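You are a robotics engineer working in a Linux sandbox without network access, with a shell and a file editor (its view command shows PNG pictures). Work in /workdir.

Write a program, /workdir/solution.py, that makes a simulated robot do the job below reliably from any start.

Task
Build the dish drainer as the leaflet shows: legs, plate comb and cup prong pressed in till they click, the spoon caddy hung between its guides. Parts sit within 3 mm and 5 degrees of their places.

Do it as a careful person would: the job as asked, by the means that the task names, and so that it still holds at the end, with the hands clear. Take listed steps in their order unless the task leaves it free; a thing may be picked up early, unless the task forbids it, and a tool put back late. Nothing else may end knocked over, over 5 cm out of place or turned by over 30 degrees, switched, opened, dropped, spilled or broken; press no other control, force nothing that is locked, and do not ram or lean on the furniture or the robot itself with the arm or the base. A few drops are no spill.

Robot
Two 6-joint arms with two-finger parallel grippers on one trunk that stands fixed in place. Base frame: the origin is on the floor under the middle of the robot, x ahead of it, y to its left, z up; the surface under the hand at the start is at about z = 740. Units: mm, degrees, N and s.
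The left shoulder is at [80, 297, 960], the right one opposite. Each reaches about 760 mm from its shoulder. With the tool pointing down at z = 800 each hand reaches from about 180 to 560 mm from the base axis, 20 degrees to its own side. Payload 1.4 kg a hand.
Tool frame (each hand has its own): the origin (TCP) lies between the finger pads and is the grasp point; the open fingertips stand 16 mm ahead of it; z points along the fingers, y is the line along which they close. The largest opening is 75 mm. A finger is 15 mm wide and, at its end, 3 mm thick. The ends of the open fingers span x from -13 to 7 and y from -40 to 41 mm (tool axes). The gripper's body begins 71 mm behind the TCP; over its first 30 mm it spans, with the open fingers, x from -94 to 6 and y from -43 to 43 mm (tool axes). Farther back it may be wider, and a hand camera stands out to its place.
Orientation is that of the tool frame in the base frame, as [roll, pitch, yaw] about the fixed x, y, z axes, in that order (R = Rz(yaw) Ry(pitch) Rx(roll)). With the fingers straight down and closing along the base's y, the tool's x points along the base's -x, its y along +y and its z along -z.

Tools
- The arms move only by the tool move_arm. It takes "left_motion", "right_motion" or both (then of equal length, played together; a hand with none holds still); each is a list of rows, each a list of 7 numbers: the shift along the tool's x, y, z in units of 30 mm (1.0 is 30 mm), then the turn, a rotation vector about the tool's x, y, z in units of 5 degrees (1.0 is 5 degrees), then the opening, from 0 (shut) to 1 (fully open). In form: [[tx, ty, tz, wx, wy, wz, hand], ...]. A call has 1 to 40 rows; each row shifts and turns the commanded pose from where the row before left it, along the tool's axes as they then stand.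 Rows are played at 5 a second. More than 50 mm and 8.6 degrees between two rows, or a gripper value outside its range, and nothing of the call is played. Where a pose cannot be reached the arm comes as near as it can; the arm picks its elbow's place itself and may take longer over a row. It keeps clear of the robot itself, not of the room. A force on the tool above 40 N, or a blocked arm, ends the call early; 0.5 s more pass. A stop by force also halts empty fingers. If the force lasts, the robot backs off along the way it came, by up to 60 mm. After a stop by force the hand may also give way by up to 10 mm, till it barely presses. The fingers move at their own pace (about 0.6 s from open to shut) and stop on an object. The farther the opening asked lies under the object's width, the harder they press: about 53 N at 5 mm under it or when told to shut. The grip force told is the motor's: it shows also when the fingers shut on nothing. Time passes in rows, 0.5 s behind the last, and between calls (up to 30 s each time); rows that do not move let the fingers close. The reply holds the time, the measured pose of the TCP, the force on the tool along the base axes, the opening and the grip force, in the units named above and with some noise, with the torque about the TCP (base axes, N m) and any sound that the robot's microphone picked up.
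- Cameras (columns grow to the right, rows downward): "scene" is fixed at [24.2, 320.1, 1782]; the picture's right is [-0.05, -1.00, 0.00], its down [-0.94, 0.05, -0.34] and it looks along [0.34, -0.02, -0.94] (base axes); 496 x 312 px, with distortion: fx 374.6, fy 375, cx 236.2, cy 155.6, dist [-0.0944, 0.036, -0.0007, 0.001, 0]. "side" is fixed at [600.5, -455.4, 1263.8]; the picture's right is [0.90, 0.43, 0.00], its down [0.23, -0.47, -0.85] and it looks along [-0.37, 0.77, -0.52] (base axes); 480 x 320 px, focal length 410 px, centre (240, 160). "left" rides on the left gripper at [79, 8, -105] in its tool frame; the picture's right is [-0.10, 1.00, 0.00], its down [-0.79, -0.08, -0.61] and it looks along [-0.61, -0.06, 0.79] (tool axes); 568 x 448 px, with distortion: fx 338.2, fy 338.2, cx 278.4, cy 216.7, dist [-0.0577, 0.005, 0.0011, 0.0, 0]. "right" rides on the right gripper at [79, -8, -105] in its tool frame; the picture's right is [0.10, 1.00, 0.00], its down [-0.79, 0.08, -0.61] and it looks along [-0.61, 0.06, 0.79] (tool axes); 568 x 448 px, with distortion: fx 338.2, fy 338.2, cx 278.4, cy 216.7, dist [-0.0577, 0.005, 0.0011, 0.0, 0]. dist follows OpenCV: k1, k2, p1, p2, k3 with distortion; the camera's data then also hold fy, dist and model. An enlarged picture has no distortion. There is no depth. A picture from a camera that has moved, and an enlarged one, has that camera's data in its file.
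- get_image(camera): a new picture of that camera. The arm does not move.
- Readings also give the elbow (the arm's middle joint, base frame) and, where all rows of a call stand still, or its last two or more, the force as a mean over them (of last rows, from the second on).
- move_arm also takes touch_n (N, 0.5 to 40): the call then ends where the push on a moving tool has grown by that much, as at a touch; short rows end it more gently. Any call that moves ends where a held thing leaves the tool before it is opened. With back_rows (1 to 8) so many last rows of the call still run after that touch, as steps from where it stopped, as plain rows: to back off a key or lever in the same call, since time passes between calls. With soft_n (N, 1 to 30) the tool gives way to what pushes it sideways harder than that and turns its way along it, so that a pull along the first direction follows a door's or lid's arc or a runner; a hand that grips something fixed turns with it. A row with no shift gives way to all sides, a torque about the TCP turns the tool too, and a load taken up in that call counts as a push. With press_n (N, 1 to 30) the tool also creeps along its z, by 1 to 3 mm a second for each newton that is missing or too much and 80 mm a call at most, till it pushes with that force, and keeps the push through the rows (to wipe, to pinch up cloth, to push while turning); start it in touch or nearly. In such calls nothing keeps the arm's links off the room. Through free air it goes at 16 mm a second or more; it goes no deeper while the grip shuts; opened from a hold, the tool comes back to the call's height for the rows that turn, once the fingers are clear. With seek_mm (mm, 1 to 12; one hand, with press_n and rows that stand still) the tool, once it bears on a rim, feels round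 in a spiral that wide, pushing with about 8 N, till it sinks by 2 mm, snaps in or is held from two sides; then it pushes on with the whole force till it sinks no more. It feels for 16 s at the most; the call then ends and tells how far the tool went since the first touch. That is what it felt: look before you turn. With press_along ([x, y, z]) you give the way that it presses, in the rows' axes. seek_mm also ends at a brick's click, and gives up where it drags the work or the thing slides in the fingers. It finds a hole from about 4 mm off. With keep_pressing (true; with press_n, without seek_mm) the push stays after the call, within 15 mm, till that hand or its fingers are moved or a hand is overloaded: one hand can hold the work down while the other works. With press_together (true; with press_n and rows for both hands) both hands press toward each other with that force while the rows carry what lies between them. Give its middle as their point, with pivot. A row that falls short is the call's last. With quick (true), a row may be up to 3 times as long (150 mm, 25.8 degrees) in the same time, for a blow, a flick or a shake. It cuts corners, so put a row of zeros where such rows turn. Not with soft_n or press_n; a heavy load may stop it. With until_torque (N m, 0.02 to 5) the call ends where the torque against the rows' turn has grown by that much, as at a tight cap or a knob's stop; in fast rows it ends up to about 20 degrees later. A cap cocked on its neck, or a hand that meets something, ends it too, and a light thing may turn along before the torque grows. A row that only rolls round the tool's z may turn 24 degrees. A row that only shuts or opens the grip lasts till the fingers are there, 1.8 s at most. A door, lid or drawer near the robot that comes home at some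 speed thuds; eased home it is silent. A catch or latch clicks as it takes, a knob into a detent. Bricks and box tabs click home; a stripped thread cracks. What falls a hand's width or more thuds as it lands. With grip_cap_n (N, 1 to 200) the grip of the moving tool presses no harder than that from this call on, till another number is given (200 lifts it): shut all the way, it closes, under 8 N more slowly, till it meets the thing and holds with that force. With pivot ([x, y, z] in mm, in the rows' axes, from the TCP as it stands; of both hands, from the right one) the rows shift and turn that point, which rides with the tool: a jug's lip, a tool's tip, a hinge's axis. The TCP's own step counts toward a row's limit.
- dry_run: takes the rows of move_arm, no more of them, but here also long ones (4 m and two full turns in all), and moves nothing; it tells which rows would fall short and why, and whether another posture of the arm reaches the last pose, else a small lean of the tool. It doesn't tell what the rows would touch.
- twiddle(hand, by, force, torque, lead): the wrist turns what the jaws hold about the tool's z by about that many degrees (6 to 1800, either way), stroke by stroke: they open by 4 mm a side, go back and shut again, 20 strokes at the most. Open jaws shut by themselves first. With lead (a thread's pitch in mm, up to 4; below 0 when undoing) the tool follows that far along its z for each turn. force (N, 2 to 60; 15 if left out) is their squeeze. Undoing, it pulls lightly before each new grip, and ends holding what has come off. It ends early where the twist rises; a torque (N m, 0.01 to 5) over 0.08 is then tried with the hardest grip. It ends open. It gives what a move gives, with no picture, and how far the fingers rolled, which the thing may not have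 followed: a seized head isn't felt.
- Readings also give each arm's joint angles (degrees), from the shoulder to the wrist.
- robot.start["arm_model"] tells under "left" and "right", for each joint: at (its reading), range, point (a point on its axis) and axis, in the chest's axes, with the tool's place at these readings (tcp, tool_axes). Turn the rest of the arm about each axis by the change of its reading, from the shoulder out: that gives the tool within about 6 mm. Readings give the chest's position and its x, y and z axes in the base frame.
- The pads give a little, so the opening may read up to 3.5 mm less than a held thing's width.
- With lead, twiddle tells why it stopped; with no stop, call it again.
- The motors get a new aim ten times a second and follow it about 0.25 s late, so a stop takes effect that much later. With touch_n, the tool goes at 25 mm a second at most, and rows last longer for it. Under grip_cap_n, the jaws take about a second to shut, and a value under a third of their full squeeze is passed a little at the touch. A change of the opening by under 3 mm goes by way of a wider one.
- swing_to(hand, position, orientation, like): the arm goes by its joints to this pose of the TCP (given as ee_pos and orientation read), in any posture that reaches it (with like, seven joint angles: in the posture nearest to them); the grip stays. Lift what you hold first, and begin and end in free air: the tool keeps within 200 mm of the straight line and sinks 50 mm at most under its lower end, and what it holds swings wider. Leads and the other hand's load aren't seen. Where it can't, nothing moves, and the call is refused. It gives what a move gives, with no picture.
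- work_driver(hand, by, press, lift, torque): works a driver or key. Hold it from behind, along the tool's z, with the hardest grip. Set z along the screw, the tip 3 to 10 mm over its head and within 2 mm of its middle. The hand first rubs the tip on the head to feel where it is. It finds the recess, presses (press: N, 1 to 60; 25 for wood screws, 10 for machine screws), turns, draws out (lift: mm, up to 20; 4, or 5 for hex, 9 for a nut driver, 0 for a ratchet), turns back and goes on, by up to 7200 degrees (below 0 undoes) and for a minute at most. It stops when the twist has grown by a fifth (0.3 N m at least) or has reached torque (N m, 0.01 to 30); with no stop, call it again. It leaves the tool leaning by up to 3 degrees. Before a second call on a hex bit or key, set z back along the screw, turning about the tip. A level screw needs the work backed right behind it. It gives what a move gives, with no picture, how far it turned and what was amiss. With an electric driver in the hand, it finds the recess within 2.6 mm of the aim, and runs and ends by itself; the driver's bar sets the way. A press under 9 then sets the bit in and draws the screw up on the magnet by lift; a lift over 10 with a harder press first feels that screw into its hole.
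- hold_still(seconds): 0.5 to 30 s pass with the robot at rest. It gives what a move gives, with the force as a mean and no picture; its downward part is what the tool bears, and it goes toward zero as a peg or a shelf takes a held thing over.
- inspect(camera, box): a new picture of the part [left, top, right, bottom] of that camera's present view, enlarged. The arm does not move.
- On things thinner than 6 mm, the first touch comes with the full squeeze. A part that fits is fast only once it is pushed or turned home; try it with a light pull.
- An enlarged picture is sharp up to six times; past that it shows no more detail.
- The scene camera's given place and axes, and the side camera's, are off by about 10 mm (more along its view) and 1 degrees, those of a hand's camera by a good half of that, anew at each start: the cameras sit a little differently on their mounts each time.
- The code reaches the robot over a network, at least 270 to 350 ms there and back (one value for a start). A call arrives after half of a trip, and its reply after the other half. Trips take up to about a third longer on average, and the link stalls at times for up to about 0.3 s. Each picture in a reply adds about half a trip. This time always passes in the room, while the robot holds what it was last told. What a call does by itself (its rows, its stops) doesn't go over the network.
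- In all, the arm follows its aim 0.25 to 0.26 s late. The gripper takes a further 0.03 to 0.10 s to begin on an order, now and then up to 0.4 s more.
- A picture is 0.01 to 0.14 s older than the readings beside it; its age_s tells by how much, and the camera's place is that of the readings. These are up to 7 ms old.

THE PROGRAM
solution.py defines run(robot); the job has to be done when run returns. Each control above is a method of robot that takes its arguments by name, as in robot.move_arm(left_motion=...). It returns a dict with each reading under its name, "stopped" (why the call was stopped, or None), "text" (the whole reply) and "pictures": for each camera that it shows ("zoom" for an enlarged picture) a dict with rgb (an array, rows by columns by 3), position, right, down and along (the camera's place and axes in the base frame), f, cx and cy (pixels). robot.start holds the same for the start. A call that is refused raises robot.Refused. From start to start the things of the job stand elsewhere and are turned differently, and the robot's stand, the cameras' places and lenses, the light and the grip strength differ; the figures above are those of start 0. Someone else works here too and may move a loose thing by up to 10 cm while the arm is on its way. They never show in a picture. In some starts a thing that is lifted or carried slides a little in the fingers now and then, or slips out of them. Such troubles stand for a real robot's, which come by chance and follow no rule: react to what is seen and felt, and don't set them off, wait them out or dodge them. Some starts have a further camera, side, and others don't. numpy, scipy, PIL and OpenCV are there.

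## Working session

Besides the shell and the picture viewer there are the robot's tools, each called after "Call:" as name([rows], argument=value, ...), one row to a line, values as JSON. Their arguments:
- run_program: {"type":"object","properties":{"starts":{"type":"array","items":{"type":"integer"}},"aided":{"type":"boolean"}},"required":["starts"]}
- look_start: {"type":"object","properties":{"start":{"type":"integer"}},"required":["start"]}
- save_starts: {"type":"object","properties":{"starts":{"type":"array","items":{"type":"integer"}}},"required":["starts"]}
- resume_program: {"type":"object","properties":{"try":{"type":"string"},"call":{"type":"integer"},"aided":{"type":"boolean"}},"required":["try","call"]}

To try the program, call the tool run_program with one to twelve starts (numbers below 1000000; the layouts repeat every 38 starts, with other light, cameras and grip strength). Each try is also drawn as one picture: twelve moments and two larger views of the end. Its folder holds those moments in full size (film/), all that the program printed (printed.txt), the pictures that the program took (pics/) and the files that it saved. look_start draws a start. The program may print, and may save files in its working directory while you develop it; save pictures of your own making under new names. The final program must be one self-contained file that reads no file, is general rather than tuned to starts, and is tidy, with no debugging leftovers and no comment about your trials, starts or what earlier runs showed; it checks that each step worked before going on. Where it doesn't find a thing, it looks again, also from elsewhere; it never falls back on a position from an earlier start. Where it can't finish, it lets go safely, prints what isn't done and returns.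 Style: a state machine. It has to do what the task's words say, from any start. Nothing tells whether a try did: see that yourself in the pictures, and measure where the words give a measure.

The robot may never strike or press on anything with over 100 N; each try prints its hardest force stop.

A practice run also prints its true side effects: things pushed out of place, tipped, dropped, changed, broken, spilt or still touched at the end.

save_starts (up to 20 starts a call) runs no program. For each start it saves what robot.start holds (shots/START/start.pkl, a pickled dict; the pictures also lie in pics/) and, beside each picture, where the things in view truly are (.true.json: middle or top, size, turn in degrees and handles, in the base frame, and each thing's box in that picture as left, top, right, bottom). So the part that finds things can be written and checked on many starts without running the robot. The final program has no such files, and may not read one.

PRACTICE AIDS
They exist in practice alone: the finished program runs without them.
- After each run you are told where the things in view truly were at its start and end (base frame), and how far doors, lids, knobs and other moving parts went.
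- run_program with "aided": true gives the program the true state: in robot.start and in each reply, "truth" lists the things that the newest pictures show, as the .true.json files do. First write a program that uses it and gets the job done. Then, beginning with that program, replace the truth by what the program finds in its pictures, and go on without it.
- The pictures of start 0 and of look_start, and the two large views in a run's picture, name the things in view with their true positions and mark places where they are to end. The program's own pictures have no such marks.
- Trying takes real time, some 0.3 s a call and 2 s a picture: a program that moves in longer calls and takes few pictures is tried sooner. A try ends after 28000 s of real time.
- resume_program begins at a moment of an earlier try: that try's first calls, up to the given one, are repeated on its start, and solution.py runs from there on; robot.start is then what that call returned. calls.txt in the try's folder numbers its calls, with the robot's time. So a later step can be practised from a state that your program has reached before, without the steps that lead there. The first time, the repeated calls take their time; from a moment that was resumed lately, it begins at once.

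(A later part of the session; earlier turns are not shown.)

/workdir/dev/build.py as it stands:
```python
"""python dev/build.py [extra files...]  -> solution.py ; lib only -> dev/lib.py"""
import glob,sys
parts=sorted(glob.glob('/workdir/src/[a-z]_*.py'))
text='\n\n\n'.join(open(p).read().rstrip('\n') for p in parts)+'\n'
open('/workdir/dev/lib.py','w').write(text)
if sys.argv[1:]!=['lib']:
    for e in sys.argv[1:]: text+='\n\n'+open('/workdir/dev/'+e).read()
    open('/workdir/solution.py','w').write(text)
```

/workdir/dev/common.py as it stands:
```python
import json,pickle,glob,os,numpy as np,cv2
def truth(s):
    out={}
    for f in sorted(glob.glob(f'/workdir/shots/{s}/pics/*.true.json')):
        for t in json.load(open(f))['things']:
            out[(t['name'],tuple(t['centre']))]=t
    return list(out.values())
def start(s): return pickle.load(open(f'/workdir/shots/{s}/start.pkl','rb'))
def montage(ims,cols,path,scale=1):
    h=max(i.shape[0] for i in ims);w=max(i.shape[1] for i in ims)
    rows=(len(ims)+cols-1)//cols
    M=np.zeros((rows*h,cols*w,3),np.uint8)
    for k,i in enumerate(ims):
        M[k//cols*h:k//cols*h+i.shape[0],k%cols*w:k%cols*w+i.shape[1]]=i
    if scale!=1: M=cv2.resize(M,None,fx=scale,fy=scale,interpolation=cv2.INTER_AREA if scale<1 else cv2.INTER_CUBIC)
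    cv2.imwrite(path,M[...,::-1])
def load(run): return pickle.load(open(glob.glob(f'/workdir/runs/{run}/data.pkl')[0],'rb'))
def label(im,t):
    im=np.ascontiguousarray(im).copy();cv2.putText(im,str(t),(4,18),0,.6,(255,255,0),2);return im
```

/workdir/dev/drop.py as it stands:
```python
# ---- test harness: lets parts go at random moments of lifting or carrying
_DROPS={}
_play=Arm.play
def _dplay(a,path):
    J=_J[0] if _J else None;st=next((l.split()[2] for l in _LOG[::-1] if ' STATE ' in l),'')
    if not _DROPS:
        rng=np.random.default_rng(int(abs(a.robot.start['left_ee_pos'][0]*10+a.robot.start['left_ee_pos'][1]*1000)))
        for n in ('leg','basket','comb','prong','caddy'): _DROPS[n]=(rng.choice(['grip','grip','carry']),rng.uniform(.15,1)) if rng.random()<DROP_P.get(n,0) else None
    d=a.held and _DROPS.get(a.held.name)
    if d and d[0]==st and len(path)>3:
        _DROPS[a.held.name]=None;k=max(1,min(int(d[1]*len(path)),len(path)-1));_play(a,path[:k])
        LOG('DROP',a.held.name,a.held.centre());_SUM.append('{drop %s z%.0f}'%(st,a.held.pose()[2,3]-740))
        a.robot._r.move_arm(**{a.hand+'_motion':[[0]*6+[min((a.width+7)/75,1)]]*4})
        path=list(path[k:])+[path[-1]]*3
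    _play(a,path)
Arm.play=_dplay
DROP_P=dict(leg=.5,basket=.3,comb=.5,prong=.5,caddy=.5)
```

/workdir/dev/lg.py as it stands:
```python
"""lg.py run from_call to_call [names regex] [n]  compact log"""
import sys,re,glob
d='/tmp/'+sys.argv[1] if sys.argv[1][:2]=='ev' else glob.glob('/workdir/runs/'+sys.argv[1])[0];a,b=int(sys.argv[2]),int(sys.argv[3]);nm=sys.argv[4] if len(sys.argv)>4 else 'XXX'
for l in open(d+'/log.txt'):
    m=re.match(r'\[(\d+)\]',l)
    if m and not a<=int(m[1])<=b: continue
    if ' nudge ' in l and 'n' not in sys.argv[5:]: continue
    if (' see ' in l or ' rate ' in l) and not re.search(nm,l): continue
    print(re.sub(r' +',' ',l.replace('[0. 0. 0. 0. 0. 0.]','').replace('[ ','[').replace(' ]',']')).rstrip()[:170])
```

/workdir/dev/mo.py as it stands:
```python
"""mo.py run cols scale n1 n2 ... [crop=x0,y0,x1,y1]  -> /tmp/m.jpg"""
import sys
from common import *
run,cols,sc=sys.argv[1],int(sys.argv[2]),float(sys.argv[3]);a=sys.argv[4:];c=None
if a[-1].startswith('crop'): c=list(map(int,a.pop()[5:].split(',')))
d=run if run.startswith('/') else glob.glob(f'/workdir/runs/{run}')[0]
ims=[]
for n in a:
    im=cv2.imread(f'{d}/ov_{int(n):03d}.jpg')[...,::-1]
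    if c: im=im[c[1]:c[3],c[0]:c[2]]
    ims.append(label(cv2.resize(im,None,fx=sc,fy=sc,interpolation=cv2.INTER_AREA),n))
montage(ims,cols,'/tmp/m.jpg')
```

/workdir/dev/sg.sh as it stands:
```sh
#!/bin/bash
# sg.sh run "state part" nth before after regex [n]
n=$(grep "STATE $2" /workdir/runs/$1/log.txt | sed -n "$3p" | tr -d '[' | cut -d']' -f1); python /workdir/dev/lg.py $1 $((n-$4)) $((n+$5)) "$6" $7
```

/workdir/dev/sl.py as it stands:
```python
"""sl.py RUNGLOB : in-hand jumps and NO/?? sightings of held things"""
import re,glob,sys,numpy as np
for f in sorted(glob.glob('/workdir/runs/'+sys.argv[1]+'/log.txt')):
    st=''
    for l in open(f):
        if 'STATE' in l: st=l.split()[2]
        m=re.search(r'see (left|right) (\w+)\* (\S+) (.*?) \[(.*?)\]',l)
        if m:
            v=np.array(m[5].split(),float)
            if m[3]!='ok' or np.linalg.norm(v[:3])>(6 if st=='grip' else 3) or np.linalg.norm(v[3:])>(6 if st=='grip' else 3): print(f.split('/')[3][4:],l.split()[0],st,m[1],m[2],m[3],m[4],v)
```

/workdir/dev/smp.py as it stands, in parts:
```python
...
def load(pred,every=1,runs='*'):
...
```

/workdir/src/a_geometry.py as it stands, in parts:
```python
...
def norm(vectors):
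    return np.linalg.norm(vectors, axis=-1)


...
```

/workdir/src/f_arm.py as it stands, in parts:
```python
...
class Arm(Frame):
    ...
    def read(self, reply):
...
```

```bash
cd /workdir/dev; ls ../runs/025_start98 | grep -v ov_; ./sg.sh 025_start98 "press leg" 2 12 70 '.' | cut -c1-170
```

```text
calls.txt
film
film.png
log.txt
pics
printed.txt
rec.pkl
solution.py
[105] lower True 1.5 miss [0.9 -0.1 -0.5] max 0.87 rot [-0. -0.2 -0.] F [-0.6 0.2 0.1] h 22.46
[106] see left leg* ok 0.62/55 0.63/55 T [9. -1.4 -0.6]
[106] see left pan ok 0.58/133 0.51/132 [0.3 -0.5 -0.3 -0. -0.1 0.1] T [10.5 0.6 -0.5]
[109] lower True 0.6 miss [-0.3 0. -0.4] max 0.26 rot [0. -0.2 -0.] F [-0.3 0. 1.1] h 15.87
[115] lower False None miss [-0.1 0.7 -5.1] max 0.73 rot [0.2 -0.1 0.] F [-1.3 0.4 10.4] h 1.06
[116] see left leg* ok 0.60/53 0.55/54 T [9.6 -2. 0.]
[116] see left pan ok 0.56/299 0.49/299 [-0. 0.4 0.1 -0. 0. -0.] T [10.4 0.3 -0.5]
[116] see left tray ok 0.70/32 [0.4 0.2 0.3 -0. -0.1 -0.] T
[116] STATE press leg t=266
[117] push 4 miss [-0.5 -0.8 -0.3] F [0.8 0.3 4.8]
[118] push 8 miss [-0.6 0.1 -0.2] F [-0.4 0.1 8.4]
[119] push 12 miss [-0.5 -0.6 -0.2] F [0.5 -1. 12.2]
[120] push 15 miss [-0.5 -0.6 -0.3] F [-0.8 0.4 16.9]
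[121] push 18 miss [-0.5 0.1 -0.3] F [-1.3 0.4 19.4]
[122] push 21 miss [-0.5 -0.1 -0.3] F [-1.1 -0.6 21.5]
[123] push 23 miss [0.3 -0.5 0.6] F [0.3 0. 23.9]
[123] STATE pull leg t=281
[124] push 0 miss [-0.7 -0.9 -0.4] F [0.1 -0.2 3.1]
[125] see left leg* ok 0.61/53 0.55/53 T [10. -0.7 -0.6]
[125] see left pan ok 0.56/296 0.49/297 [-0.6 0. 0.3 -0.1 0.1 0.1] T [10.5 0.2 -0.6]
[125] see left tray ok 0.72/29 [-0.1 2.2 0.5 -0. -0.1 0.2] T
[136] lower False None miss [0.2 -1.9 -4.1] max 1.87 rot [-0.1 -0. -0.2] F [-1.1 0.8 4.9] h 0.09
[136] STATE release leg t=300
[136] height 0.09
[137] push 1 miss [-0.2 -0.4 -0.1] F [0.7 0.4 2.4]
[138] width 29.6 [0.2 -0.6 0.8]
[140] see left pan ok 0.59/457 0.53/458 [1. -0.7 -0.1 -0.1 -0. -0.5] T [11.5 0.6 -0.6]
[140] see left tray ok 0.65/122 0.66/121 [0.1 1.3 0.8 0. -0.1 0.1] T
[140] see left leg ok 0.58/70 [-0.5 0. 0.1 -0. 0.1 -0.1] T [9. -1.1 -1.]
[140] see left leg ?? 0.35/22 0.44/22 T [16.4 -1.6 1.5]
[140] see left leg ok 0.56/12 [-0.1 -0.1 -0.5 -0.1 0. 0.] T [10.8 3.1 -1.1]
[140] STATE choose leg t=308
[140] PLAN leg left 0.21 lean 18.0 [0. 0. 46.] w 19 True [479.4 139.7 747.3]
[140] STATE approach leg t=308
[142] see left tray ok 0.60/203 0.51/198 [-0.2 -0.2 0.4 0. 0. 0.] T [17.5 1.5 0.8]
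[142] see left comb ok 0.61/320 0.65/289 [1.1 -0.1 0.6 0. -0. 0.1] T [16.7 2.1 -0.1]
[142] see left caddy ok 0.52/111 0.57/120 [0.2 0.5 -0.3 -0.1 0. -0.1] T [18.5 -0.7 0.8]
[142] see left prong ok 0.74/58 0.76/58 [0.1 0.1 0. -0. 0. 0.] T [18.8 1.8 0.2]
[142] see left leg ok 0.62/65 0.64/65 [-0. 0.1 0. -0. -0.1 -0.] T [16.7 -0.2 1.1]
[142] see left leg ok 0.64/71 0.66/71 [-0.2 0. 0.1 -0.1 -0. -0.1] T [16.7 -1.2 1.5]
[144] see left tray ok 0.47/177 0.52/180 [0.9 0.7 -0.4 0. -0.1 0.1] T [17.9 1.6 0.7]
[144] see left comb ok 0.61/265 0.65/304 [0.3 0.2 0.1 0. -0. 0.] T [17.1 2.3 -0.1]
[144] see left caddy ok 0.63/100 0.60/115 [-0.1 -0. -0.4 0.1 0. -0.] T [18.8 -0.6 0.7]
[144] see left leg ok 0.65/75 0.68/75 [-0.1 -0. 0. -0.1 0. -0.] T [16.9 -0.2 1.1]
[144] see left leg ok 0.58/83 0.67/84 [-0.2 -0.2 0.1 -0. 0. 0.] T [16.8 -1.3 1.5]
[144] see left prong ok 0.76/37 0.76/37 [-0.1 -0.2 -0.1 -0. 0. -0.1] T [19. 2. 0.2]
[146] see left tray ok 0.57/184 0.49/185 [0.1 -0.2 0.1 -0.1 -0.1 0.1] T [17.9 1.8 0.7]
[146] see left comb ok 0.45/263 0.65/261 [0.2 -2.1 0.9 -0.1 0.4 -0.3] T [19.1 3. 0.6]
[146] see left caddy ok 0.47/113 0.65/105 [-2.1 3.5 0.7 0.8 0.9 -0.5] T [19.1 2.7 1.3]
[146] see left leg ok 0.46/89 0.61/89 [-1.4 0.6 0.9 -0.4 0.2 0.] T [17.6 0.1 2.3]
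[146] see left leg ok 0.54/52 0.71/53 [-0.4 1.4 0.2 -0.5 0. 0.] T [18.5 0.5 1.3]
[146] see left prong ok 0.75/14 0.77/14 [0.3 0.7 0.4 0. -0. 0.1] T [18.9 2.1 0.2]
[152] lower True 1.2 miss [-0.8 -0.4 -0.5] max 0.95 rot [-0.2 0.1 0.] F [0. -2.6 0.1] h
[152] STATE grip leg t=332
[153] width 17.7 [-1.6 2.7 0.2]
[155] see left leg* ok 0.58/71 0.50/71 [-0.3 -0.7 0.3 -0.4 -0. -0.] T [17.6 1.8 2.5]
[155] see left tray ok 0.59/223 0.59/223 [0.3 -0.6 -0. -0. 0.1 -0.1] T [17.8 0.5 0.7]
[155] see left comb ok 0.64/308 0.65/317 [1.1 0.7 0.4 -0.1 0. 0.4] T [17.9 2.9 0.5]
[155] see left caddy ok 0.50/99 0.51/98 [0.6 -0.1 -0.2 0. 0. -0.1] T [19. 2. 0.8]
[155] see left prong ok 0.73/58 0.77/57 [0.2 0.4 0.2 -0.1 0. 0.1] T [19.1 2.5 0.2]
[155] see left leg ok 0.69/65 0.68/65 [-0.1 -0.1 -0. 0.1 -0.2 -0.] T [17.7 0.4 1.1]
[155] STATE carry leg t=338
[155] PLAN leg left 0.22 lean 18.12 [1.5 1. 45.3] w 17 True [479.6 139.9 747.3]
[157] see left leg* ok 0.55/69 0.47/69 [0.2 0.1 -0.1 0.1 -0.1 0.] T [12.1 3.7 0.4]
[157] see left comb ok 0.67/176 0.68/182 [-0.7 1.5 0.5 -0.2 0. -0.] T [17.6 2.8 0.5]
[157] see left tray ok 0.63/141 0.71/141 [-2.9 1.3 -0.2 -0. 0. -0.2] T [18.5 3.6 0.7]
[157] see left pan ok 0.74/174 0.74/174 [0.2 -0.6 0.2 -0. -0. -0.] T [11.2 1. -0.6]
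[157] see left leg ok 0.79/23 [-0.2 0.1 0.5 -0.1 -0.1 0.] T [10.6 3.6 -1.1]
[157] STATE seat leg t=343
[159] see left leg* ok 0.54/69 0.47/68 0.46/69 [0. -0. -0.1 -0.1 0.1 0.] T [13.1 3.5 -1.]
[159] see left pan ok 0.69/186 0.69/185 [0.5 -0.3 -0.2 -0. -0.1 0.] T [11.1 1.1 -0.6]
[159] see left comb ok 0.60/129 0.70/131 [-1.7 1.2 -0. -0.2 -0.5 0.5] T [17.5 3. 0.6]
[159] see left tray ok 0.71/127 0.70/127 [-0.1 -0. -0.1 -0. 0. -0.] T [18.4 3.3 0.6]
[159] see left leg ok 0.81/16 [0.1 0. 0.1 0. -0. -0.] T [10.7 3.6 -1.]
[161] see left leg* ok 0.51/69 0.45/69 0.46/69 T [12.8 3.2 -0.4]
[161] see left pan ok 0.65/179 0.65/179 [0.6 -0.2 0.1 -0. -0.1 0.] T [11.1 1.1 -0.5]
[161] see left tray ok 0.67/122 0.68/122 [-0. 0.1 -0.1 0. 0. 0.] T [18.4 3.3 0.6]
[161] see left comb ok 0.71/107 0.71/107 [0. -0. 0. 0. -0. 0.] T [17.6 3. 0.6]
[165] lower True 1.5 miss [-0.2 0.2 -0.2] max 0.3 rot [-0. -0. -0.2] F [0.5 -0.5 0.9] h 22.22
[166] see left leg* ok 0.72/58 0.73/59 T [12.9 3.2 0.]
[166] see left pan ok 0.61/99 0.61/99 [-0.2 -0.1 -0. -0. 0. 0.] T [11.1 1.1 -0.5]
[174] lower True 0.6 miss [0.6 -0.4 1.8] max 0.72 rot [-0.1 -0.1 -0.1] F [-0.3 -0.5 0.6] h 13.71
[181] lower False None miss [0.8 1. -5.5] max 1.27 rot [-0. -0.1 -0.] F [-1.3 0.3 5.2] h 1.46
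[182] see left leg* ok 0.67/56 0.61/56 T [11.7 2.1 -0.8]
[182] see left tray ok 0.68/94 0.67/91 [0.3 -1.9 0.1 -0.1 0. -0.2] T [18.3 3.3 0.6]
[182] see left pan ok 0.55/144 0.56/144 [-0.2 0.3 -0. 0. 0. 0.] T [11.2 0.8 -0.5]
[182] see left comb ok 0.79/54 0.76/45 [-0.2 0.1 -0.2 0.2 -0. 0.] T [17.5 2.8 0.5]
[182] STATE press leg t=379
[183] push 4 miss [-0.5 -0.1 -1.6] F [1. 0.7 3.9]
[184] EXTRA {'heard': 'snap'}
[184] push 8 miss [0. 0.2 -0.9] F [1.4 -0.2 6.9] snap
[185] push 8 miss [0.1 0.2 -0.9] F [0.8 -0.1 7.6] snap
[185] STATE release leg t=387
[185] height 0.47
[186] push 1 miss [0.6 0.3 -0.1] F [1.7 -0.8 0.8] snap
```

```bash
cd /workdir/dev; awk -F'[][]' '$2>=110 && $2<=136' ../runs/025_start98/log.txt | grep nudge | cut -c1-140; python - <<'E'
import pickle
r=pickle.load(open('../runs/025_start98/rec.pkl','rb'))
for i in (113,114,116): print(i+1,r['log'][i][0],r['log'][i][2]['text'][-300:].replace('\n',' | '))
import glob,re,collections
c=collections.Counter()
for f in glob.glob('../runs/02[2-5]*/log.txt'):
    t=open(f).read();c['press']+=t.count('STATE press');c['pull']+=t.count('STATE pull')
    for m in re.findall(r"'heard': '(.*?)'",t): c[m]+=1
print(c)
E
python mo.py 025_start98 3 0.55 125 134 140 2>&1 | tail -1
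```

```text
[110]       nudge [ 0.   0.  -3.5  0.   0.   0. ] went [-0.3  0.8 -3.2] F [0.2 0.2 0.5]
[111]       nudge [ 0.   0.  -3.5  0.   0.   0. ] went [ 0.8 -0.1 -3.6] F [ 0.3 -0.2  0.7]
[112]       nudge [ 0.   0.  -3.5  0.   0.   0. ] went [ 0.3 -0.8 -3.8] F [-1.5 -1.2  0.3]
[113]       nudge [ 0.   0.  -3.5  0.   0.   0. ] went [-0.1 -0.2 -3. ] F [-0.5 -0.4  1. ]
[114]       nudge [ 0.   0.  -3.5  0.   0.   0. ] went [-0.1 -0.2 -1.2] F [-0.5 -0.5  6.5]
[115]       nudge [ 0.   0.  -3.1  0.   0.   0. ] went [ 0.1 -0.1 -0.1] F [-1.3  0.4 10.4]
[126]       nudge (0, 0, 2.5, 0, 0, 0) went [-0.1 -0.1  0.2] F [ 1.4 -0.4 -2. ]
[127]       nudge (0, 0, 2.5, 0, 0, 0) went [-1.4  0.8  0.8] F [ 0.7  0.4 -2.5]
[128]       nudge (0, 0, 2.5, 0, 0, 0) went [-2.1 -0.5  2.7] F [ 1.1  0.7 -3.1]
[129]       nudge (0, 0, 2.5, 0, 0, 0) went [-2.6  0.3  1. ] F [-0.4  0.4 -3.8]
[130]       nudge (0, 0, 2.5, 0, 0, 0) went [-1.9 -0.1  2. ] F [ 0.2  0.8 -3.2]
[132]       nudge [ 0.   0.  -3.5  0.   0.   0. ] went [ 0.2 -0.7 -0. ] F [-0.6 -0.2 -2.7]
[133]       nudge [ 0.   0.  -3.5  0.   0.   0. ] went [ 2.4  0.4 -1.5] F [ 0.  -0.2  0.1]
[134]       nudge [ 0.   0.  -3.5  0.   0.   0. ] went [ 3.7  0.7 -2.9] F [ 0.5  0.5 -0.2]
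[135]       nudge [ 0.   0.  -3.5  0.   0.   0. ] went [ 2.2  0.3 -2.4] F [-1.4  0.8  3.6]
[136]       nudge [ 0.   0.  -2.4  0.   0.   0. ] went [-0.1 -0.4  0. ] F [-1.1  0.8  4.9]
114 move_arm  | right_grasp_force: 0.0 | right_joint angles: [-80.5, -10.3, 0.0, 112.9, 67.5, 90.0, -0.5] | right_elbow: [56.0, -272.9, 1219.8] | left joints allow a turn about the tool's z of: [10.0, -230.0] | chest position: [-0.1, 0.1, 960.0] | chest axes: [[1.0, 0.0, 0.0001], [0.0, 1.0, 0.0001], [-0.0001, -0.0001, 1.0]]
115 move_arm  | right_grasp_force: 0.0 | right_joint angles: [-80.5, -10.3, 0.0, 112.9, 67.5, 90.0, -0.5] | right_elbow: [56.0, -272.9, 1219.8] | left joints allow a turn about the tool's z of: [10.0, -230.0] | chest position: [-0.1, 0.1, 960.0] | chest axes: [[1.0, 0.0, 0.0001], [0.0, 1.0, 0.0001], [-0.0001, -0.0001, 1.0]]
117 move_arm th: 75.1 | right_grasp_force: 0.0 | right_joint angles: [-80.5, -10.3, 0.0, 112.9, 67.5, 90.0, -0.5] | right_elbow: [56.0, -272.9, 1219.8] | left joints allow a turn about the tool's z of: [10.0, -230.0] | chest position: [0.0, 0.1, 960.0] | chest axes: [[1.0, 0.0, 0.0], [0.0, 1.0, 0.0001], [0.0, -0.0001, 1.0]]
Counter({'press': 250, 'snap': 248, 'pull': 2})
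TypeError: 'NoneType' object is not subscriptable
```

```bash
cd /workdir/dev; grep -l "STATE pull" ../runs/02[2-5]*/log.txt; python - <<'E'
import pickle
r=pickle.load(open('../runs/025_start98/rec.pkl','rb'))
x=r['log'][115];print(x[0],x[2].keys(),x[2]['text'][:600])
print([ (i,x[2].get('heard')) for i,x in enumerate(r['log']) if isinstance(x[2],dict) and (x[2].get('heard') or 'snap' in x[2]['text'])])
E
f=$(grep -l "STATE pull" ../runs/02[2-4]*/log.txt | head -1); grep -B14 -A16 "STATE pull" $f | cut -c1-150
```

```text
../runs/022_start65/log.txt
../runs/025_start98/log.txt
get_image dict_keys(['stopped', 'text', 'taken', 'truth', 'pictures']) taken
[(76, 'snap'), (183, 'snap'), (265, 'snap'), (355, 'snap'), (403, 'snap')]
[174]    see left leg* ok 0.77/55 0.69/56 [0. 0. 0. 0. 0. 0.] T [ 1.2 -0.8 -0.9]
[174]    see left pan ok 0.54/160 0.48/160 [-1.4  0.8 -0.   0.1  0.1 -0.2] T [-0.1 -0.7 -0.4]
[174] STATE press leg t=358
[175]   push 4 miss [-1.1 -0.3 -1.4] F [-0.6  0.1  3. ] 
[176]   push 8 miss [-0.9 -1.4 -1.2] F [-5.6  0.3  9.4] 
[177]   push 12 miss [-0.8 -0.8 -0.9] F [ 0.1  0.4 13.7] 
[178]   EXTRA {'stopped': 'stopped in row 4 (left hand): the arm was blocked; the commanded pose is now the measured one'}
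[179] SETBACK stopped in row 4 (left hand): the arm was blocked; the commanded pose is now the measured one
[180]   EXTRA {'stopped': 'stopped in row 7 (left hand): the arm was blocked; the commanded pose is now the measured one'}
[181] SETBACK stopped in row 7 (left hand): the arm was blocked; the commanded pose is now the measured one
[182]   EXTRA {'stopped': 'stopped in row 7 (left hand): the arm was blocked; the commanded pose is now the measured one'}
[183] SETBACK stopped in row 7 (left hand): the arm was blocked; the commanded pose is now the measured one
[184]   EXTRA {'stopped': 'stopped in row 7 (left hand): the arm was blocked; the commanded pose is now the measured one'}
[185] SETBACK stopped in row 7 (left hand): the arm was blocked; the commanded pose is now the measured one
[185] STATE pull leg t=381
[186]   push 0 miss [-6.7  0.5  0.8] F [ 3.6 -0.5 -1. ] 
[187]    see left leg* ok 0.73/50 0.66/49 [0. 0. 0. 0. 0. 0.] T [ 1.4  0.7 -2. ]
[187]    see left pan ok 0.49/156 0.48/158 [-0.7 -1.3  0.6 -0.1  0.2  0.2] T [-5.7  1.3 -0.4]
[188]       nudge (0, 0, 2.5, 0, 0, 0) went [-0.   0.3  0.2] F [ 3.5 -1.1 -1.2]
[189]       nudge (0, 0, 2.5, 0, 0, 0) went [-0.8  0.2  0.1] F [ 3.  -1.4 -1.2]
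[190]       nudge (0, 0, 2.5, 0, 0, 0) went [-0.6  0.3  0.2] F [ 3.3 -0.7 -1.6]
[191]       nudge (0, 0, 2.5, 0, 0, 0) went [-0.5  0.2 -0.2] F [ 1.9 -0.3 -2.5]
[192]       nudge (0, 0, 2.5, 0, 0, 0) went [-2.1 -0.8  0.9] F [ 5.5 -0.9 -2.4]
[193]       nudge (0, 0, 2.5, 0, 0, 0) went [-1.4  0.5 -0.7] F [ 0.   0.6 -2.3]
[194]       nudge (0, 0, 2.5, 0, 0, 0) went [-1.2 -0.   0.4] F [ 0.6 -0.3 -2.3]
[195]       nudge (0, 0, 2.5, 0, 0, 0) went [-2.8  0.1  1. ] F [ 0.7  0.4 -4. ]
[197]       nudge [ 0.   0.  -2.5  0.   0.   0. ] went [-0.5 -0.4 -0.3] F [-2.7  0.8 -2.5]
[198]       nudge [ 0.   0.  -2.3  0.   0.   0. ] went [ 0.3 -0.   0.6] F [-0.2  0.6 -2.2]
[199]       nudge [ 0.   0.  -2.6  0.   0.   0. ] went [-0.3 -0.5  0.6] F [ 3.2  0.  -2.3]
[200]       nudge [ 0.  0. -3.  0.  0.  0.] went [ 0.7  0.5 -0.2] F [ 1.9 -0.6 -2.4]
[200]   lower False None miss [ 4.1  1.6 -4.9] max 4.43 rot [ 0.2 -0.9  0.1] F [ 1.9 -0.6 -2.4] h 0.87
```

```bash
cd /workdir/dev; cat ../runs/025_start98/printed.txt; tail -3 ../runs/025_start98/calls.txt | cut -c1-200; ls ../runs/025_start98/film ../runs/025_start98/pics | head -24 | tr '\n' ' '; cat > fin.py <<'E'
"""fin.py RUNGLOB: end-state errors from the last truths of aided runs"""
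import pickle,glob,sys,numpy as np
np.set_printoptions(precision=1,suppress=True,linewidth=200)
def R(a): a=np.radians(a);return np.array([[np.cos(a),-np.sin(a),0],[np.sin(a),np.cos(a),0],[0,0,1]])
def judge(T):
    """T: list of (name, centre, yaw)"""
    g=lambda n:[(np.array(c,float),y) for m,c,y in T if m.endswith(n)]
    (p,py),(b,by)=g('pan')[0],g('basket')[0];w=lambda a,m:(a+m/2)%m-m/2
    out={'legs':max(np.linalg.norm(abs((c-p)@R(py))-(115,70,36)) for c,_ in g('leg')),'n':len(g('leg'))}
    out['basket']=(np.linalg.norm(b-p-(0,0,93)),w(by-py,180))
    for n,o,m in (('comb',(-50,0,0.3),180),('prong',(75,0,16.4),1e-6),('caddy',(60,-111.3,-9),360)):
        c,y=g(n)[0];d=(c-b)@R(by)-o;out[n]=(np.linalg.norm(d),w(y-by,m))
        if n=='caddy': out['cd']=d
    return ' '.join('%s %s'%(k,np.round(v,1)) for k,v in out.items())
if __name__=='__main__':
  for d in sorted(glob.glob('/workdir/runs/'+sys.argv[1])):
    L=pickle.load(open(d+'/rec.pkl','rb'))['log'];last={}
    for _,_,r in L:
        if isinstance(r,dict) and r.get('truth'):
            for n in {t['name'] for t in r['truth']}: last[n]=[(t['name'],t['centre'],t['yaw']) for t in r['truth'] if t['name']==n]
    print(d[-8:],judge(sum(last.values(),[])))
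E
python fin.py '02[45]*'
```

```text
approach: the caddy is not where it was
The dish drainer is built.
 leg:l(1)*8 leg:l(1)(0) leg:l(1)*8 leg:r leg:l(1)*15 bas:l(1) com:l(0)*4 pro:r(5)*12 cad:r_ cad:l! cad:l(15)(-1) | wall 923 cpu 86
877 1011.2 s inspect
878 1011.8 s inspect
879 1012.5 s inspect
../runs/025_start98/film: 00_0s.png 01_32s.png 02_72s.png 03_131s.png 04_179s.png 05_252s.png 06_349s.png 07_484s.png 08_630s.png 09_778s.png 10_897s.png 11_1013s.png  ../runs/025_start98/pics: 000_left.json 000_left.png 000_right.json 000_right.png 000_scene.json 000_scene.png 000_side.json 000_side.png 007_scene.json _start72 legs 1.3 n 4 basket [0. 1.] comb [ 0.8 -1. ] prong [1.3 0. ] caddy [0.2 0. ] cd [0.2 0.1 0. ]
_start74 legs 1.6 n 4 basket [1.4 1. ] comb [0.7 0. ] prong [ 0.9 -0. ] caddy [1.1 0. ] cd [-1.1  0.   0. ]
_start81 legs 0.9 n 4 basket [0. 0.] comb [0.5 0. ] prong [ 0.7 -0. ] caddy [0.8 0. ] cd [-0.4  0.7  0. ]
_start82 legs 1.3 n 4 basket [1. 0.] comb [0.3 0. ] prong [0.8 0. ] caddy [1.2 0. ] cd [-1.  -0.7  0. ]
_start83 legs 1.2 n 4 basket [1. 0.] comb [0.8 0. ] prong [ 1.1 -0. ] caddy [0.9 0. ] cd [-0.4 -0.8  0. ]
_start84 legs 0.6 n 4 basket [1. 0.] comb [0.4 0. ] prong [0.7 0. ] caddy [0.9 0. ] cd [-0.8  0.2  0. ]
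_start87 legs 1.3 n 4 basket [0. 0.] comb [0.6 0. ] prong [0.8 0. ] caddy [1.2 0. ] cd [-1.2  0.   0. ]
_start88 legs 1.0 n 4 basket [1. 0.] comb [0.7 0. ] prong [0.4 0. ] caddy [0.4 0. ] cd [0.2 0.3 0. ]
_start89 legs 1.3 n 4 basket [1. 0.] comb [ 0.5 -1. ] prong [0.7 0. ] caddy [2.1 0. ] cd [-2.1 -0.1  0. ]
_start90 legs 0.9 n 4 basket [1. 0.] comb [0.6 0. ] prong [0.7 0. ] caddy [0.2 0. ] cd [ 0.1 -0.1  0. ]
_start91 legs 1.6 n 4 basket [1. 0.] comb [ 0.4 -1. ] prong [ 0.5 -0. ] caddy [0.5 0. ] cd [ 0.1 -0.5  0. ]
_start92 legs 1.2 n 4 basket [1. 1.] comb [0.8 0. ] prong [1. 0.] caddy [0.8 0. ] cd [0.7 0.3 0. ]
start100 legs 1.3 n 4 basket [1. 0.] comb [0.3 0. ] prong [0.8 0. ] caddy [0.3 0. ] cd [-0.1  0.3  0. ]
start101 legs 0.4 n 4 basket [1. 0.] comb [0.8 0. ] prong [0.5 0. ] caddy [1.1 0. ] cd [ 1.1 -0.2  0. ]
start102 legs 0.7 n 4 basket [1. 0.] comb [0.8 0. ] prong [0.5 0. ] caddy [1.1 0. ] cd [-1.1  0.2  0. ]
start103 legs 1.8 n 4 basket [1.4 0. ] comb [ 0.6 -1. ] prong [ 1. -0.] caddy [1.7 0. ] cd [-1.6 -0.6  0. ]
start104 legs 1.3 n 4 basket [0. 0.] comb [0.5 0. ] prong [0.4 0. ] caddy [0.6 0. ] cd [0.6 0.1 0. ]
_start93 legs 2.1 n 4 basket [1.4 0. ] comb [0.9 1. ] prong [ 0.6 -0. ] caddy [1.7 0. ] cd [1.7 0.2 0. ]
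_start94 legs 1.2 n 4 basket [0. 0.] comb [1.3 0. ] prong [ 0.5 -0. ] caddy [0.3 0. ] cd [0.1 0.3 0. ]
_start95 legs 0.9 n 4 basket [0. 0.] comb [1.1 0. ] prong [0.7 0. ] caddy [1.9 0. ] cd [-1.9  0.1  0. ]
_start96 legs 1.3 n 4 basket [0. 1.] comb [ 0.5 -1. ] prong [0.6 0. ] caddy [1.3 0. ] cd [-1.1 -0.8  0. ]
_start97 legs 1.4 n 4 basket [1.4 0. ] comb [0.8 1. ] prong [ 1.2 -0. ] caddy [1.8 0. ] cd [1.7 0.6 0. ]
_start98 legs 1.8 n 4 basket [0. 1.] comb [0.7 0. ] prong [ 0.7 -0. ] caddy [1.7 0. ] cd [-1.4 -1.   0. ]
_start99 legs 1.4 n 4 basket [0. 0.] comb [0.3 0. ] prong [ 0.7 -0. ] caddy [1.3 0. ] cd [-1.3 -0.3  0. ]
```

```bash
cd /workdir/dev; python build.py dbg.py drop.py
```

```text
(no output)
```

Call:
run_program(starts=[60,67,105,106,107,108,109,110], aided=true)

```text
start 60: the program ran to its end; ended at 820 s after 687 calls; force stops 0; side effects: none; picture: runs/026_start60/film.png
truly, at the start (base frame, mm): drainer drip pan middle [371.0, 229.0, 751.0], turned 168.0 degrees; drainer basket middle [367.0, 570.0, 772.0], turned 157.0 degrees; spoon caddy middle [375.0, -227.0, 782.0], turned -36.0 degrees; drainer leg middle [314.0, -101.0, 784.0], turned 95.0 degrees; drainer leg middle [319.0, -160.0, 784.0], turned 95.0 degrees; drainer leg middle [374.0, -96.0, 784.0], turned 95.0 degrees; drainer leg middle [379.0, -155.0, 784.0], turned 95.0 degrees; plate comb middle [466.0, -123.0, 771.0], turned -85.0 degrees; cup prong middle [483.0, -224.0, 787.0], turned -121.0 degrees; yellow parts tray middle [401.0, -174.0, 750.0], turned -85.0 degrees
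truly, at the end (base frame, mm): drainer drip pan middle [370.0, 230.0, 751.0], turned 168.0 degrees; drainer basket middle [367.0, 570.0, 772.0], turned 157.0 degrees; spoon caddy middle [374.0, -227.0, 782.0], turned -36.0 degrees; drainer leg middle [292.0, -187.0, 782.0], turned -5.0 degrees; drainer leg middle [272.0, 322.0, 787.0], turned 78.0 degrees; drainer leg middle [497.0, 274.0, 787.0], turned 151.0 degrees; drainer leg middle [468.0, 138.0, 787.0], turned 139.0 degrees; plate comb middle [466.0, -123.0, 771.0], turned -85.0 degrees; cup prong middle [483.0, -224.0, 787.0], turned -121.0 degrees
carry: the leg has slipped out
seat: the right arm cannot get there
seat: the right arm cannot get there
seat: the right arm cannot get there
seat: the right arm cannot get there
seat: the right arm cannot get there
seat: the right arm cannot get there
seat: the right arm cannot get there
seat: the right arm cannot get there
seat: the right arm cannot get there
seat: the right arm cannot get there
seat: the right arm cannot get there
Not fitted: leg, basket, comb, prong, caddy
 leg:l{drop carry z133}! leg:l(14)(1)*12 leg:l(2)(1) leg:l(1)*12 leg:r!!!!!!!!!!!(47)(7)(2)! | wall 674 cpu 61

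start 67: the program ran to its end; ended at 978 s after 858 calls; force stops 0; side effects: none; picture: runs/026_start67/film.png
truly, at the start (base frame, mm): drainer drip pan middle [459.0, 144.0, 751.0], turned 167.0 degrees; drainer basket middle [491.0, 529.0, 772.0], turned 40.0 degrees; spoon caddy middle [473.0, -225.0, 782.0], turned -90.0 degrees; drainer leg middle [438.0, -76.0, 784.0], turned 90.0 degrees; drainer leg middle [438.0, -136.0, 784.0], turned 90.0 degrees; drainer leg middle [498.0, -75.0, 784.0], turned 90.0 degrees; drainer leg middle [498.0, -135.0, 784.0], turned 90.0 degrees; plate comb middle [591.0, -95.0, 771.0], turned 71.0 degrees; cup prong middle [576.0, -235.0, 787.0], turned 35.0 degrees; yellow parts tray middle [518.0, -155.0, 750.0], turned -90.0 degrees
truly, at the end (base frame, mm): drainer drip pan middle [467.0, 152.0, 751.0], turned 167.0 degrees; drainer basket middle [467.0, 153.0, 844.0], turned -13.0 degrees; spoon caddy middle [501.0, 31.0, 835.0], turned -13.0 degrees; drainer leg middle [340.0, 109.0, 787.0], turned -90.0 degrees; drainer leg middle [370.0, 246.0, 787.0], turned 93.0 degrees; drainer leg middle [595.0, 196.0, 787.0], turned 122.0 degrees; drainer leg middle [564.0, 59.0, 787.0], turned 108.0 degrees; plate comb middle [418.0, 164.0, 844.0], turned 167.0 degrees; cup prong middle [540.0, 136.0, 860.0], turned 54.0 degrees
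grip: the leg has slipped out
The dish drainer is built.
 leg:l{drop grip z39}! leg:l(-0)*12 leg:l(1)*12 leg:r(2)*8 leg:r(2)*8 bas:l{drop grip z10}(2) com:r(-0)*4 pro:r(6)*8 cad:r{drop grip z17}(14)(7)(10)(0) | wall 851 cpu 79

start 105: the program ran to its end; ended at 480 s after 369 calls; force stops 0; side effects: none; picture: runs/026_start105/film.png
truly, at the start (base frame, mm): drainer drip pan middle [459.0, 144.0, 751.0], turned 167.0 degrees; drainer basket middle [491.0, 529.0, 772.0], turned 40.0 degrees; spoon caddy middle [473.0, -225.0, 782.0], turned -90.0 degrees; drainer leg middle [438.0, -76.0, 784.0], turned 90.0 degrees; drainer leg middle [438.0, -136.0, 784.0], turned 90.0 degrees; drainer leg middle [498.0, -75.0, 784.0], turned 90.0 degrees; drainer leg middle [498.0, -135.0, 784.0], turned 90.0 degrees; plate comb middle [591.0, -95.0, 771.0], turned 71.0 degrees; cup prong middle [576.0, -235.0, 787.0], turned 35.0 degrees; yellow parts tray middle [518.0, -155.0, 750.0], turned -90.0 degrees
truly, at the end (base frame, mm): drainer drip pan middle [459.0, 146.0, 751.0], turned 168.0 degrees; drainer basket middle [491.0, 529.0, 772.0], turned 40.0 degrees; spoon caddy middle [472.0, -225.0, 782.0], turned -90.0 degrees; drainer leg middle [628.0, 305.0, 750.0], turned -140.0 degrees; drainer leg middle [362.0, 239.0, 787.0], turned 92.0 degrees; drainer leg middle [587.0, 189.0, 787.0], turned 122.0 degrees; drainer leg middle [556.0, 53.0, 787.0], turned 107.0 degrees; plate comb middle [591.0, -95.0, 771.0], turned 71.0 degrees; cup prong middle [576.0, -235.0, 787.0], turned 35.0 degrees
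carry: the leg has slipped out
choose: no way to take the leg to its place
choose: no way to take the leg to its place
choose: no way to take the leg to its place
choose: no way to take the leg to its place
choose: no way to take the leg to its place
choose: no way to take the leg to its place
choose: no way to take the leg to its place
choose: no way to take the leg to its place
choose: no way to take the leg to its place
choose: no way to take the leg to its place
choose: no way to take the leg to its place
Not fitted: leg, basket, comb, prong, caddy
 leg:l{drop carry z118}! leg:l(1)*12 leg:l(1)*12 leg:r(1)*8!!!!!!!!!!! | wall 418 cpu 72

start 106: the program ran to its end; ended at 1176 s after 1054 calls; force stops 0; side effects: none; picture: runs/026_start106/film.png
truly, at the start (base frame, mm): drainer drip pan middle [426.0, 273.0, 751.0], turned -16.0 degrees; drainer basket middle [553.0, 616.0, 772.0], turned 75.0 degrees; spoon caddy middle [388.0, -211.0, 782.0], turned -170.0 degrees; drainer leg middle [360.0, -68.0, 784.0], turned 90.0 degrees; drainer leg middle [361.0, -128.0, 784.0], turned 90.0 degrees; drainer leg middle [420.0, -67.0, 784.0], turned 90.0 degrees; drainer leg middle [421.0, -127.0, 784.0], turned 90.0 degrees; plate comb middle [509.0, -89.0, 771.0], turned 79.0 degrees; cup prong middle [511.0, -222.0, 787.0], turned 90.0 degrees; yellow parts tray middle [441.0, -147.0, 750.0], turned -90.0 degrees; drainer leaflet middle [731.0, 123.0, 873.0], turned -93.0 degrees
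truly, at the end (base frame, mm): drainer drip pan middle [430.0, 280.0, 751.0], turned -16.0 degrees; drainer basket middle [430.0, 280.0, 844.0], turned -16.0 degrees; spoon caddy middle [457.0, 157.0, 835.0], turned -16.0 degrees; drainer leg middle [301.0, 243.0, 787.0], turned 141.0 degrees; drainer leg middle [338.0, 378.0, 787.0], turned 179.0 degrees; drainer leg middle [560.0, 316.0, 787.0], turned 135.0 degrees; drainer leg middle [522.0, 181.0, 787.0], turned 120.0 degrees; plate comb middle [382.0, 294.0, 844.0], turned 165.0 degrees; cup prong middle [502.0, 260.0, 861.0], turned -104.0 degrees
carry: the leg has slipped out
carry: the prong has slipped out
press: stopped in row 4 (right hand): the arm was blocked; the commanded pose is now the measured one
grip: the caddy has slipped out
The dish drainer is built.
 leg:l{drop carry z145}! leg:l(0)*12 leg:l(2)*8 leg:l(1)*12 leg:l(2)*12 bas:l(1) com:l{drop grip z6}(1)*4 pro:r{drop carry z88}! pro:r_ pro:r(7)! cad:l{drop grip z83}! cad:r_ cad:l_ cad:r(15)(3) | wall 974 cpu 137

start 107: the program ran to its end; ended at 1134 s after 1042 calls; force stops 0; side effects: none; picture: runs/026_start107/film.png
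truly, at the start (base frame, mm): drainer drip pan middle [530.0, 116.0, 751.0], turned -9.0 degrees; drainer basket middle [564.0, 521.0, 772.0], turned 52.0 degrees; spoon caddy middle [500.0, -236.0, 782.0], turned -163.0 degrees; drainer leg middle [469.0, -85.0, 784.0], turned 84.0 degrees; drainer leg middle [462.0, -144.0, 784.0], turned 84.0 degrees; drainer leg middle [528.0, -91.0, 784.0], turned 84.0 degrees; drainer leg middle [522.0, -151.0, 784.0], turned 84.0 degrees; plate comb middle [614.0, -136.0, 771.0], turned -96.0 degrees; cup prong middle [600.0, -255.0, 787.0], turned 84.0 degrees; yellow parts tray middle [539.0, -173.0, 750.0], turned -96.0 degrees
truly, at the end (base frame, mm): drainer drip pan middle [536.0, 120.0, 751.0], turned -9.0 degrees; drainer basket middle [537.0, 120.0, 844.0], turned -9.0 degrees; spoon caddy middle [580.0, 1.0, 835.0], turned -9.0 degrees; drainer leg middle [660.0, 171.0, 787.0], turned 111.0 degrees; drainer leg middle [639.0, 33.0, 787.0], turned 111.0 degrees; drainer leg middle [433.0, 207.0, 787.0], turned 110.0 degrees; drainer leg middle [412.0, 68.0, 787.0], turned 112.0 degrees; plate comb middle [487.0, 128.0, 844.0], turned -9.0 degrees; cup prong middle [611.0, 109.0, 860.0], turned 163.0 degrees
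grip: the caddy has slipped out
The dish drainer is built.
 leg:l(1)*12 leg:l(1)*8 leg:r(13)(1)*12 leg:r(0)*12 bas:l(1) com:r(-0)*4 pro:r_ pro:l(9)(8)(5)*12 cad:r{drop grip z62}! cad:r_ cad:r(15)(5)(13)(0) | wall 944 cpu 94

start 108: the program ran to its end; ended at 669 s after 585 calls; force stops 0; side effects: none; picture: runs/026_start108/film.png
truly, at the start (base frame, mm): drainer drip pan middle [413.0, 199.0, 751.0], turned -4.0 degrees; drainer basket middle [461.0, 563.0, 772.0], turned -170.0 degrees; spoon caddy middle [389.0, -206.0, 782.0], turned -93.0 degrees; drainer leg middle [363.0, -54.0, 784.0], turned 87.0 degrees; drainer leg middle [359.0, -114.0, 784.0], turned 87.0 degrees; drainer leg middle [423.0, -58.0, 784.0], turned 87.0 degrees; drainer leg middle [419.0, -118.0, 784.0], turned 87.0 degrees; plate comb middle [511.0, -98.0, 771.0], turned -93.0 degrees; cup prong middle [504.0, -217.0, 787.0], turned 87.0 degrees; yellow parts tray middle [438.0, -139.0, 750.0], turned -93.0 degrees; drainer leaflet middle [712.0, 131.0, 873.0], turned -89.0 degrees
truly, at the end (base frame, mm): drainer drip pan middle [412.0, 199.0, 751.0], turned -4.0 degrees; drainer basket middle [412.0, 200.0, 844.0], turned 176.0 degrees; spoon caddy middle [389.0, -206.0, 782.0], turned -93.0 degrees; drainer leg middle [532.0, 262.0, 787.0], turned 145.0 degrees; drainer leg middle [523.0, 122.0, 787.0], turned 116.0 degrees; drainer leg middle [302.0, 277.0, 787.0], turned 86.0 degrees; drainer leg middle [293.0, 137.0, 787.0], turned 115.0 degrees; plate comb middle [342.0, 6.0, 778.0], turned -107.0 degrees; cup prong middle [504.0, -217.0, 787.0], turned 87.0 degrees
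carry: the comb has slipped out
search: not found: comb
choose: no way to take the comb to its place
choose: no way to take the comb to its place
choose: no way to take the comb to its place
choose: no way to take the comb to its place
choose: no way to take the comb to its place
choose: no way to take the comb to its place
choose: no way to take the comb to its place
choose: no way to take the comb to its place
Not fitted: comb, prong, caddy
 leg:l{drop grip z17}(-1)*12 leg:l(1)*12 leg:l(1)*12 leg:r(3)*8 bas:l(1) com:r{drop carry z96}!!!!!!!!!! | wall 575 cpu 93

start 109: the program ran to its end; ended at 872 s after 780 calls; force stops 0; side effects: none; picture: runs/026_start109/film.png
truly, at the start (base frame, mm): drainer drip pan middle [452.0, 183.0, 751.0], turned 168.0 degrees; drainer basket middle [449.0, 598.0, 772.0], turned -118.0 degrees; spoon caddy middle [416.0, -211.0, 782.0], turned -80.0 degrees; drainer leg middle [356.0, -69.0, 784.0], turned 100.0 degrees; drainer leg middle [366.0, -128.0, 784.0], turned 100.0 degrees; drainer leg middle [415.0, -58.0, 784.0], turned 100.0 degrees; drainer leg middle [426.0, -117.0, 784.0], turned 100.0 degrees; plate comb middle [520.0, -73.0, 771.0], turned 93.0 degrees; cup prong middle [531.0, -195.0, 787.0], turned 100.0 degrees; yellow parts tray middle [449.0, -134.0, 750.0], turned -80.0 degrees; drainer leaflet middle [730.0, 239.0, 873.0], turned -92.0 degrees
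truly, at the end (base frame, mm): drainer drip pan middle [452.0, 185.0, 751.0], turned 168.0 degrees; drainer basket middle [451.0, 184.0, 844.0], turned 168.0 degrees; spoon caddy middle [414.0, 305.0, 835.0], turned 168.0 degrees; drainer leg middle [579.0, 230.0, 787.0], turned 138.0 degrees; drainer leg middle [550.0, 93.0, 787.0], turned 123.0 degrees; drainer leg middle [353.0, 276.0, 787.0], turned 121.0 degrees; drainer leg middle [325.0, 139.0, 787.0], turned 139.0 degrees; plate comb middle [500.0, 174.0, 844.0], turned -11.0 degrees; cup prong middle [378.0, 199.0, 860.0], turned 178.0 degrees
grip: the prong has slipped out
The dish drainer is built.
 leg:l{drop grip z10}(2)*12 leg:l(1)*12 leg:l(1)*8 leg:r(2)*12 bas:l(-0) com:l(0)*4 pro:r{drop grip z80}! pro:r(6)*12 cad:r_ cad:l(15)(1) | wall 764 cpu 75

start 110: the program ran to its end; ended at 1013 s after 927 calls; force stops 0; side effects: none; picture: runs/026_start110/film.png
truly, at the start (base frame, mm): drainer drip pan middle [449.0, 172.0, 751.0], turned 0.0 degrees; drainer basket middle [463.0, 447.0, 772.0], turned -24.0 degrees; spoon caddy middle [437.0, -246.0, 782.0], turned -2.0 degrees; drainer leg middle [430.0, -81.0, 784.0], turned 87.0 degrees; drainer leg middle [427.0, -141.0, 784.0], turned 87.0 degrees; drainer leg middle [490.0, -84.0, 784.0], turned 87.0 degrees; drainer leg middle [487.0, -144.0, 784.0], turned 87.0 degrees; plate comb middle [578.0, -123.0, 771.0], turned -93.0 degrees; cup prong middle [573.0, -243.0, 787.0], turned 87.0 degrees; yellow parts tray middle [506.0, -165.0, 750.0], turned -93.0 degrees
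truly, at the end (base frame, mm): drainer drip pan middle [452.0, 176.0, 751.0], turned 0.0 degrees; drainer basket middle [453.0, 176.0, 844.0], turned 0.0 degrees; spoon caddy middle [513.0, 66.0, 835.0], turned 0.0 degrees; drainer leg middle [567.0, 247.0, 787.0], turned 120.0 degrees; drainer leg middle [337.0, 246.0, 787.0], turned 120.0 degrees; drainer leg middle [568.0, 107.0, 787.0], turned 120.0 degrees; drainer leg middle [338.0, 106.0, 787.0], turned 120.0 degrees; plate comb middle [403.0, 176.0, 844.0], turned 0.0 degrees; cup prong middle [528.0, 177.0, 860.0], turned 152.0 degrees
grip: the comb has slipped out
grip: the prong has slipped out
The dish drainer is built.
 leg:l(1)*12 leg:l(1)*12 leg:r(3)*8 leg:r(2)*12 bas:l(1) com:r{drop grip z53}! com:r(1)*4 pro:r{drop grip z67}! pro:r_ pro:l(5)*12 cad:r(14)(6)(15)(7)(15)(0) | wall 874 cpu 85
```

```bash
cd /workdir/dev; for d in ../runs/0{15,16,17,18,19,20,21,22,23,24,25}_*; do if [ -f $d/log.txt ] && ! grep -q "_dplay" $d/solution.py; then echo -n "x"; grep -h "slipped out\|not in the hand" $d/printed.txt | sed "s|^|$(basename $d) |"; fi; done; echo; python sl.py '02[345]*' | grep -v "ok .*grip\|?? " | cut -c1-130 | head -40; grep -m2 -B3 "DRY" ../runs/026_start60/log.txt | cut -c1-420; grep PLAN ../runs/026_start60/log.txt | tail -14 | head -4
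```

```text
xxxxxxxx016_start47 set_down: the caddy is not in the hand as it should be
xxxxxxxxx018_start55 seat: the leg is not in the hand as it should be
018_start55 carry: the leg is not in the hand as it should be
018_start55 carry: the leg is not in the hand as it should be
018_start55 carry: the leg is not in the hand as it should be
018_start55 carry: the leg is not in the hand as it should be
018_start55 carry: the leg is not in the hand as it should be
018_start55 carry: the leg is not in the hand as it should be
018_start55 carry: the leg is not in the hand as it should be
018_start55 carry: the leg is not in the hand as it should be
018_start55 carry: the leg is not in the hand as it should be
018_start55 carry: the leg is not in the hand as it should be
018_start55 carry: the leg is not in the hand as it should be
018_start55 carry: the leg is not in the hand as it should be
018_start55 carry: the leg is not in the hand as it should be
018_start55 carry: the leg is not in the hand as it should be
x018_start56 grip: the basket is not in the hand as it should be
xxxxxxxxxxxxxxxxxxxx024_start81 grip: the basket has slipped out
xxxxxxx024_start90 grip: the basket has slipped out
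xxxxxxxxxxxxxx
start69 [288] seat left basket ok 0.33/565 0.53/603 0.53/601 [-0.4  0.4 -4.3 -0.4 -0.2 -0.2]
start71 [233] carry left basket ok 0.36/471 0.54/489 0.54/488 [ 0.5 -0.1 -4.4  0.   0.1  0. ]
start71 [285] carry left comb ok 0.42/374 0.53/376 0.53/376 [ 0.  -3.  -1.9 -3.9 -0.   0. ]
start85 [267] carry left basket ok 0.37/606 0.51/615 0.51/617 [ 0.2  0.4 -4.5 -0.3  0.2  0.2]
start81 [418] carry right caddy ok 0.35/164 0.45/164 0.45/163 [-0.8  0.5 -4.1  0.5  0.6 -0.2]
start81 [420] set_down right caddy ok 0.28/164 0.46/164 0.36/163 [ 1.7 -2.5 -3.1 -1.2 -1.2 -0.5]
start84 [250] carry left basket ok 0.35/478 0.55/504 0.55/505 [ 0.1 -0.3 -4.6 -0.3  0.2  0. ]
start87 [365] grip right caddy ok 0.26/174 0.47/164 0.49/164 [-0.1  0.3 -8.3  0.3 -0.1  0.2]
start89 [296] carry right comb ok 0.28/378 0.51/385 0.51/385 [ 0.1 -2.4 -5.8 -3.5 -0.1  0.2]
start90 [479] set_down right caddy ok 0.28/162 0.43/164 0.34/162 [-0.4 -3.1 -6.4 -1.9  0.3 -0.3]
start91 [466] seat left caddy ok 0.45/143 0.60/137 0.56/143 [-2.   2.2 -1.   2.2  1.5 -1. ]
start101 [480] grip left caddy ok 0.32/165 0.42/165 0.42/164 [ 1.   2.5 -6.9  2.  -0.5 -0.7]
[278]    see right leg ok 0.74/59 [-0.4 -0.1  0.4 -0.1 -0.2 -0. ] T [-16.5 -13.    0. ]
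[278]    see right tray ok 0.67/92 0.67/92 [-0.6 -0.5 -1.1 -0.1  0.1  0. ] T [ -8.7 -12.4   0.1]
[278] STATE seat leg t=546
[279] DRY right hand would fall short: row 2, 3, 4, 5 (row 2: the arm would meet the robot's body; short by 12.0 mm and 0.0 degrees; no clear posture reaches the last pose from here; it does with the tool turned by [-1.0, 30.0, 0.0] degrees about the base axes)
--
[289]    see right leg ok 0.74/59 [-0.2 -0.1  0.3 -0.1 -0.  -0. ] T [-17.2 -13.9   0.3]
[289]    see right tray ok 0.67/95 0.66/95 [-0.  -0.4 -0.5 -0.1  0.1 -0. ] T [ -8.8 -12.8   0.3]
[289] STATE seat leg t=566
[290] DRY right hand would fall short: row 2, 3, 4, 5 (row 2: the arm would meet the robot's body; short by 12.0 mm and 0.0 degrees; no clear posture reaches the last pose from here; it does with the tool turned by [-1.0, 30.0, 0.0] degrees about the base axes)
[320] PLAN leg right 3.69 lean 40.16 [ 0.1  5.  43.1] w 18 True [227.2 170.  749. ]
[331] PLAN leg right 3.69 lean 40.17 [ 0.1  5.  43.2] w 18 True [227.2 169.9 749. ]
[331] PLAN leg right 3.69 lean 40.17 [ 0.1  5.  43.2] w 18 True [227.2 169.9 749. ]
[342] PLAN leg right 3.69 lean 40.18 [ 0.1  5.  43.2] w 18 True [227.2 169.8 749. ]
```

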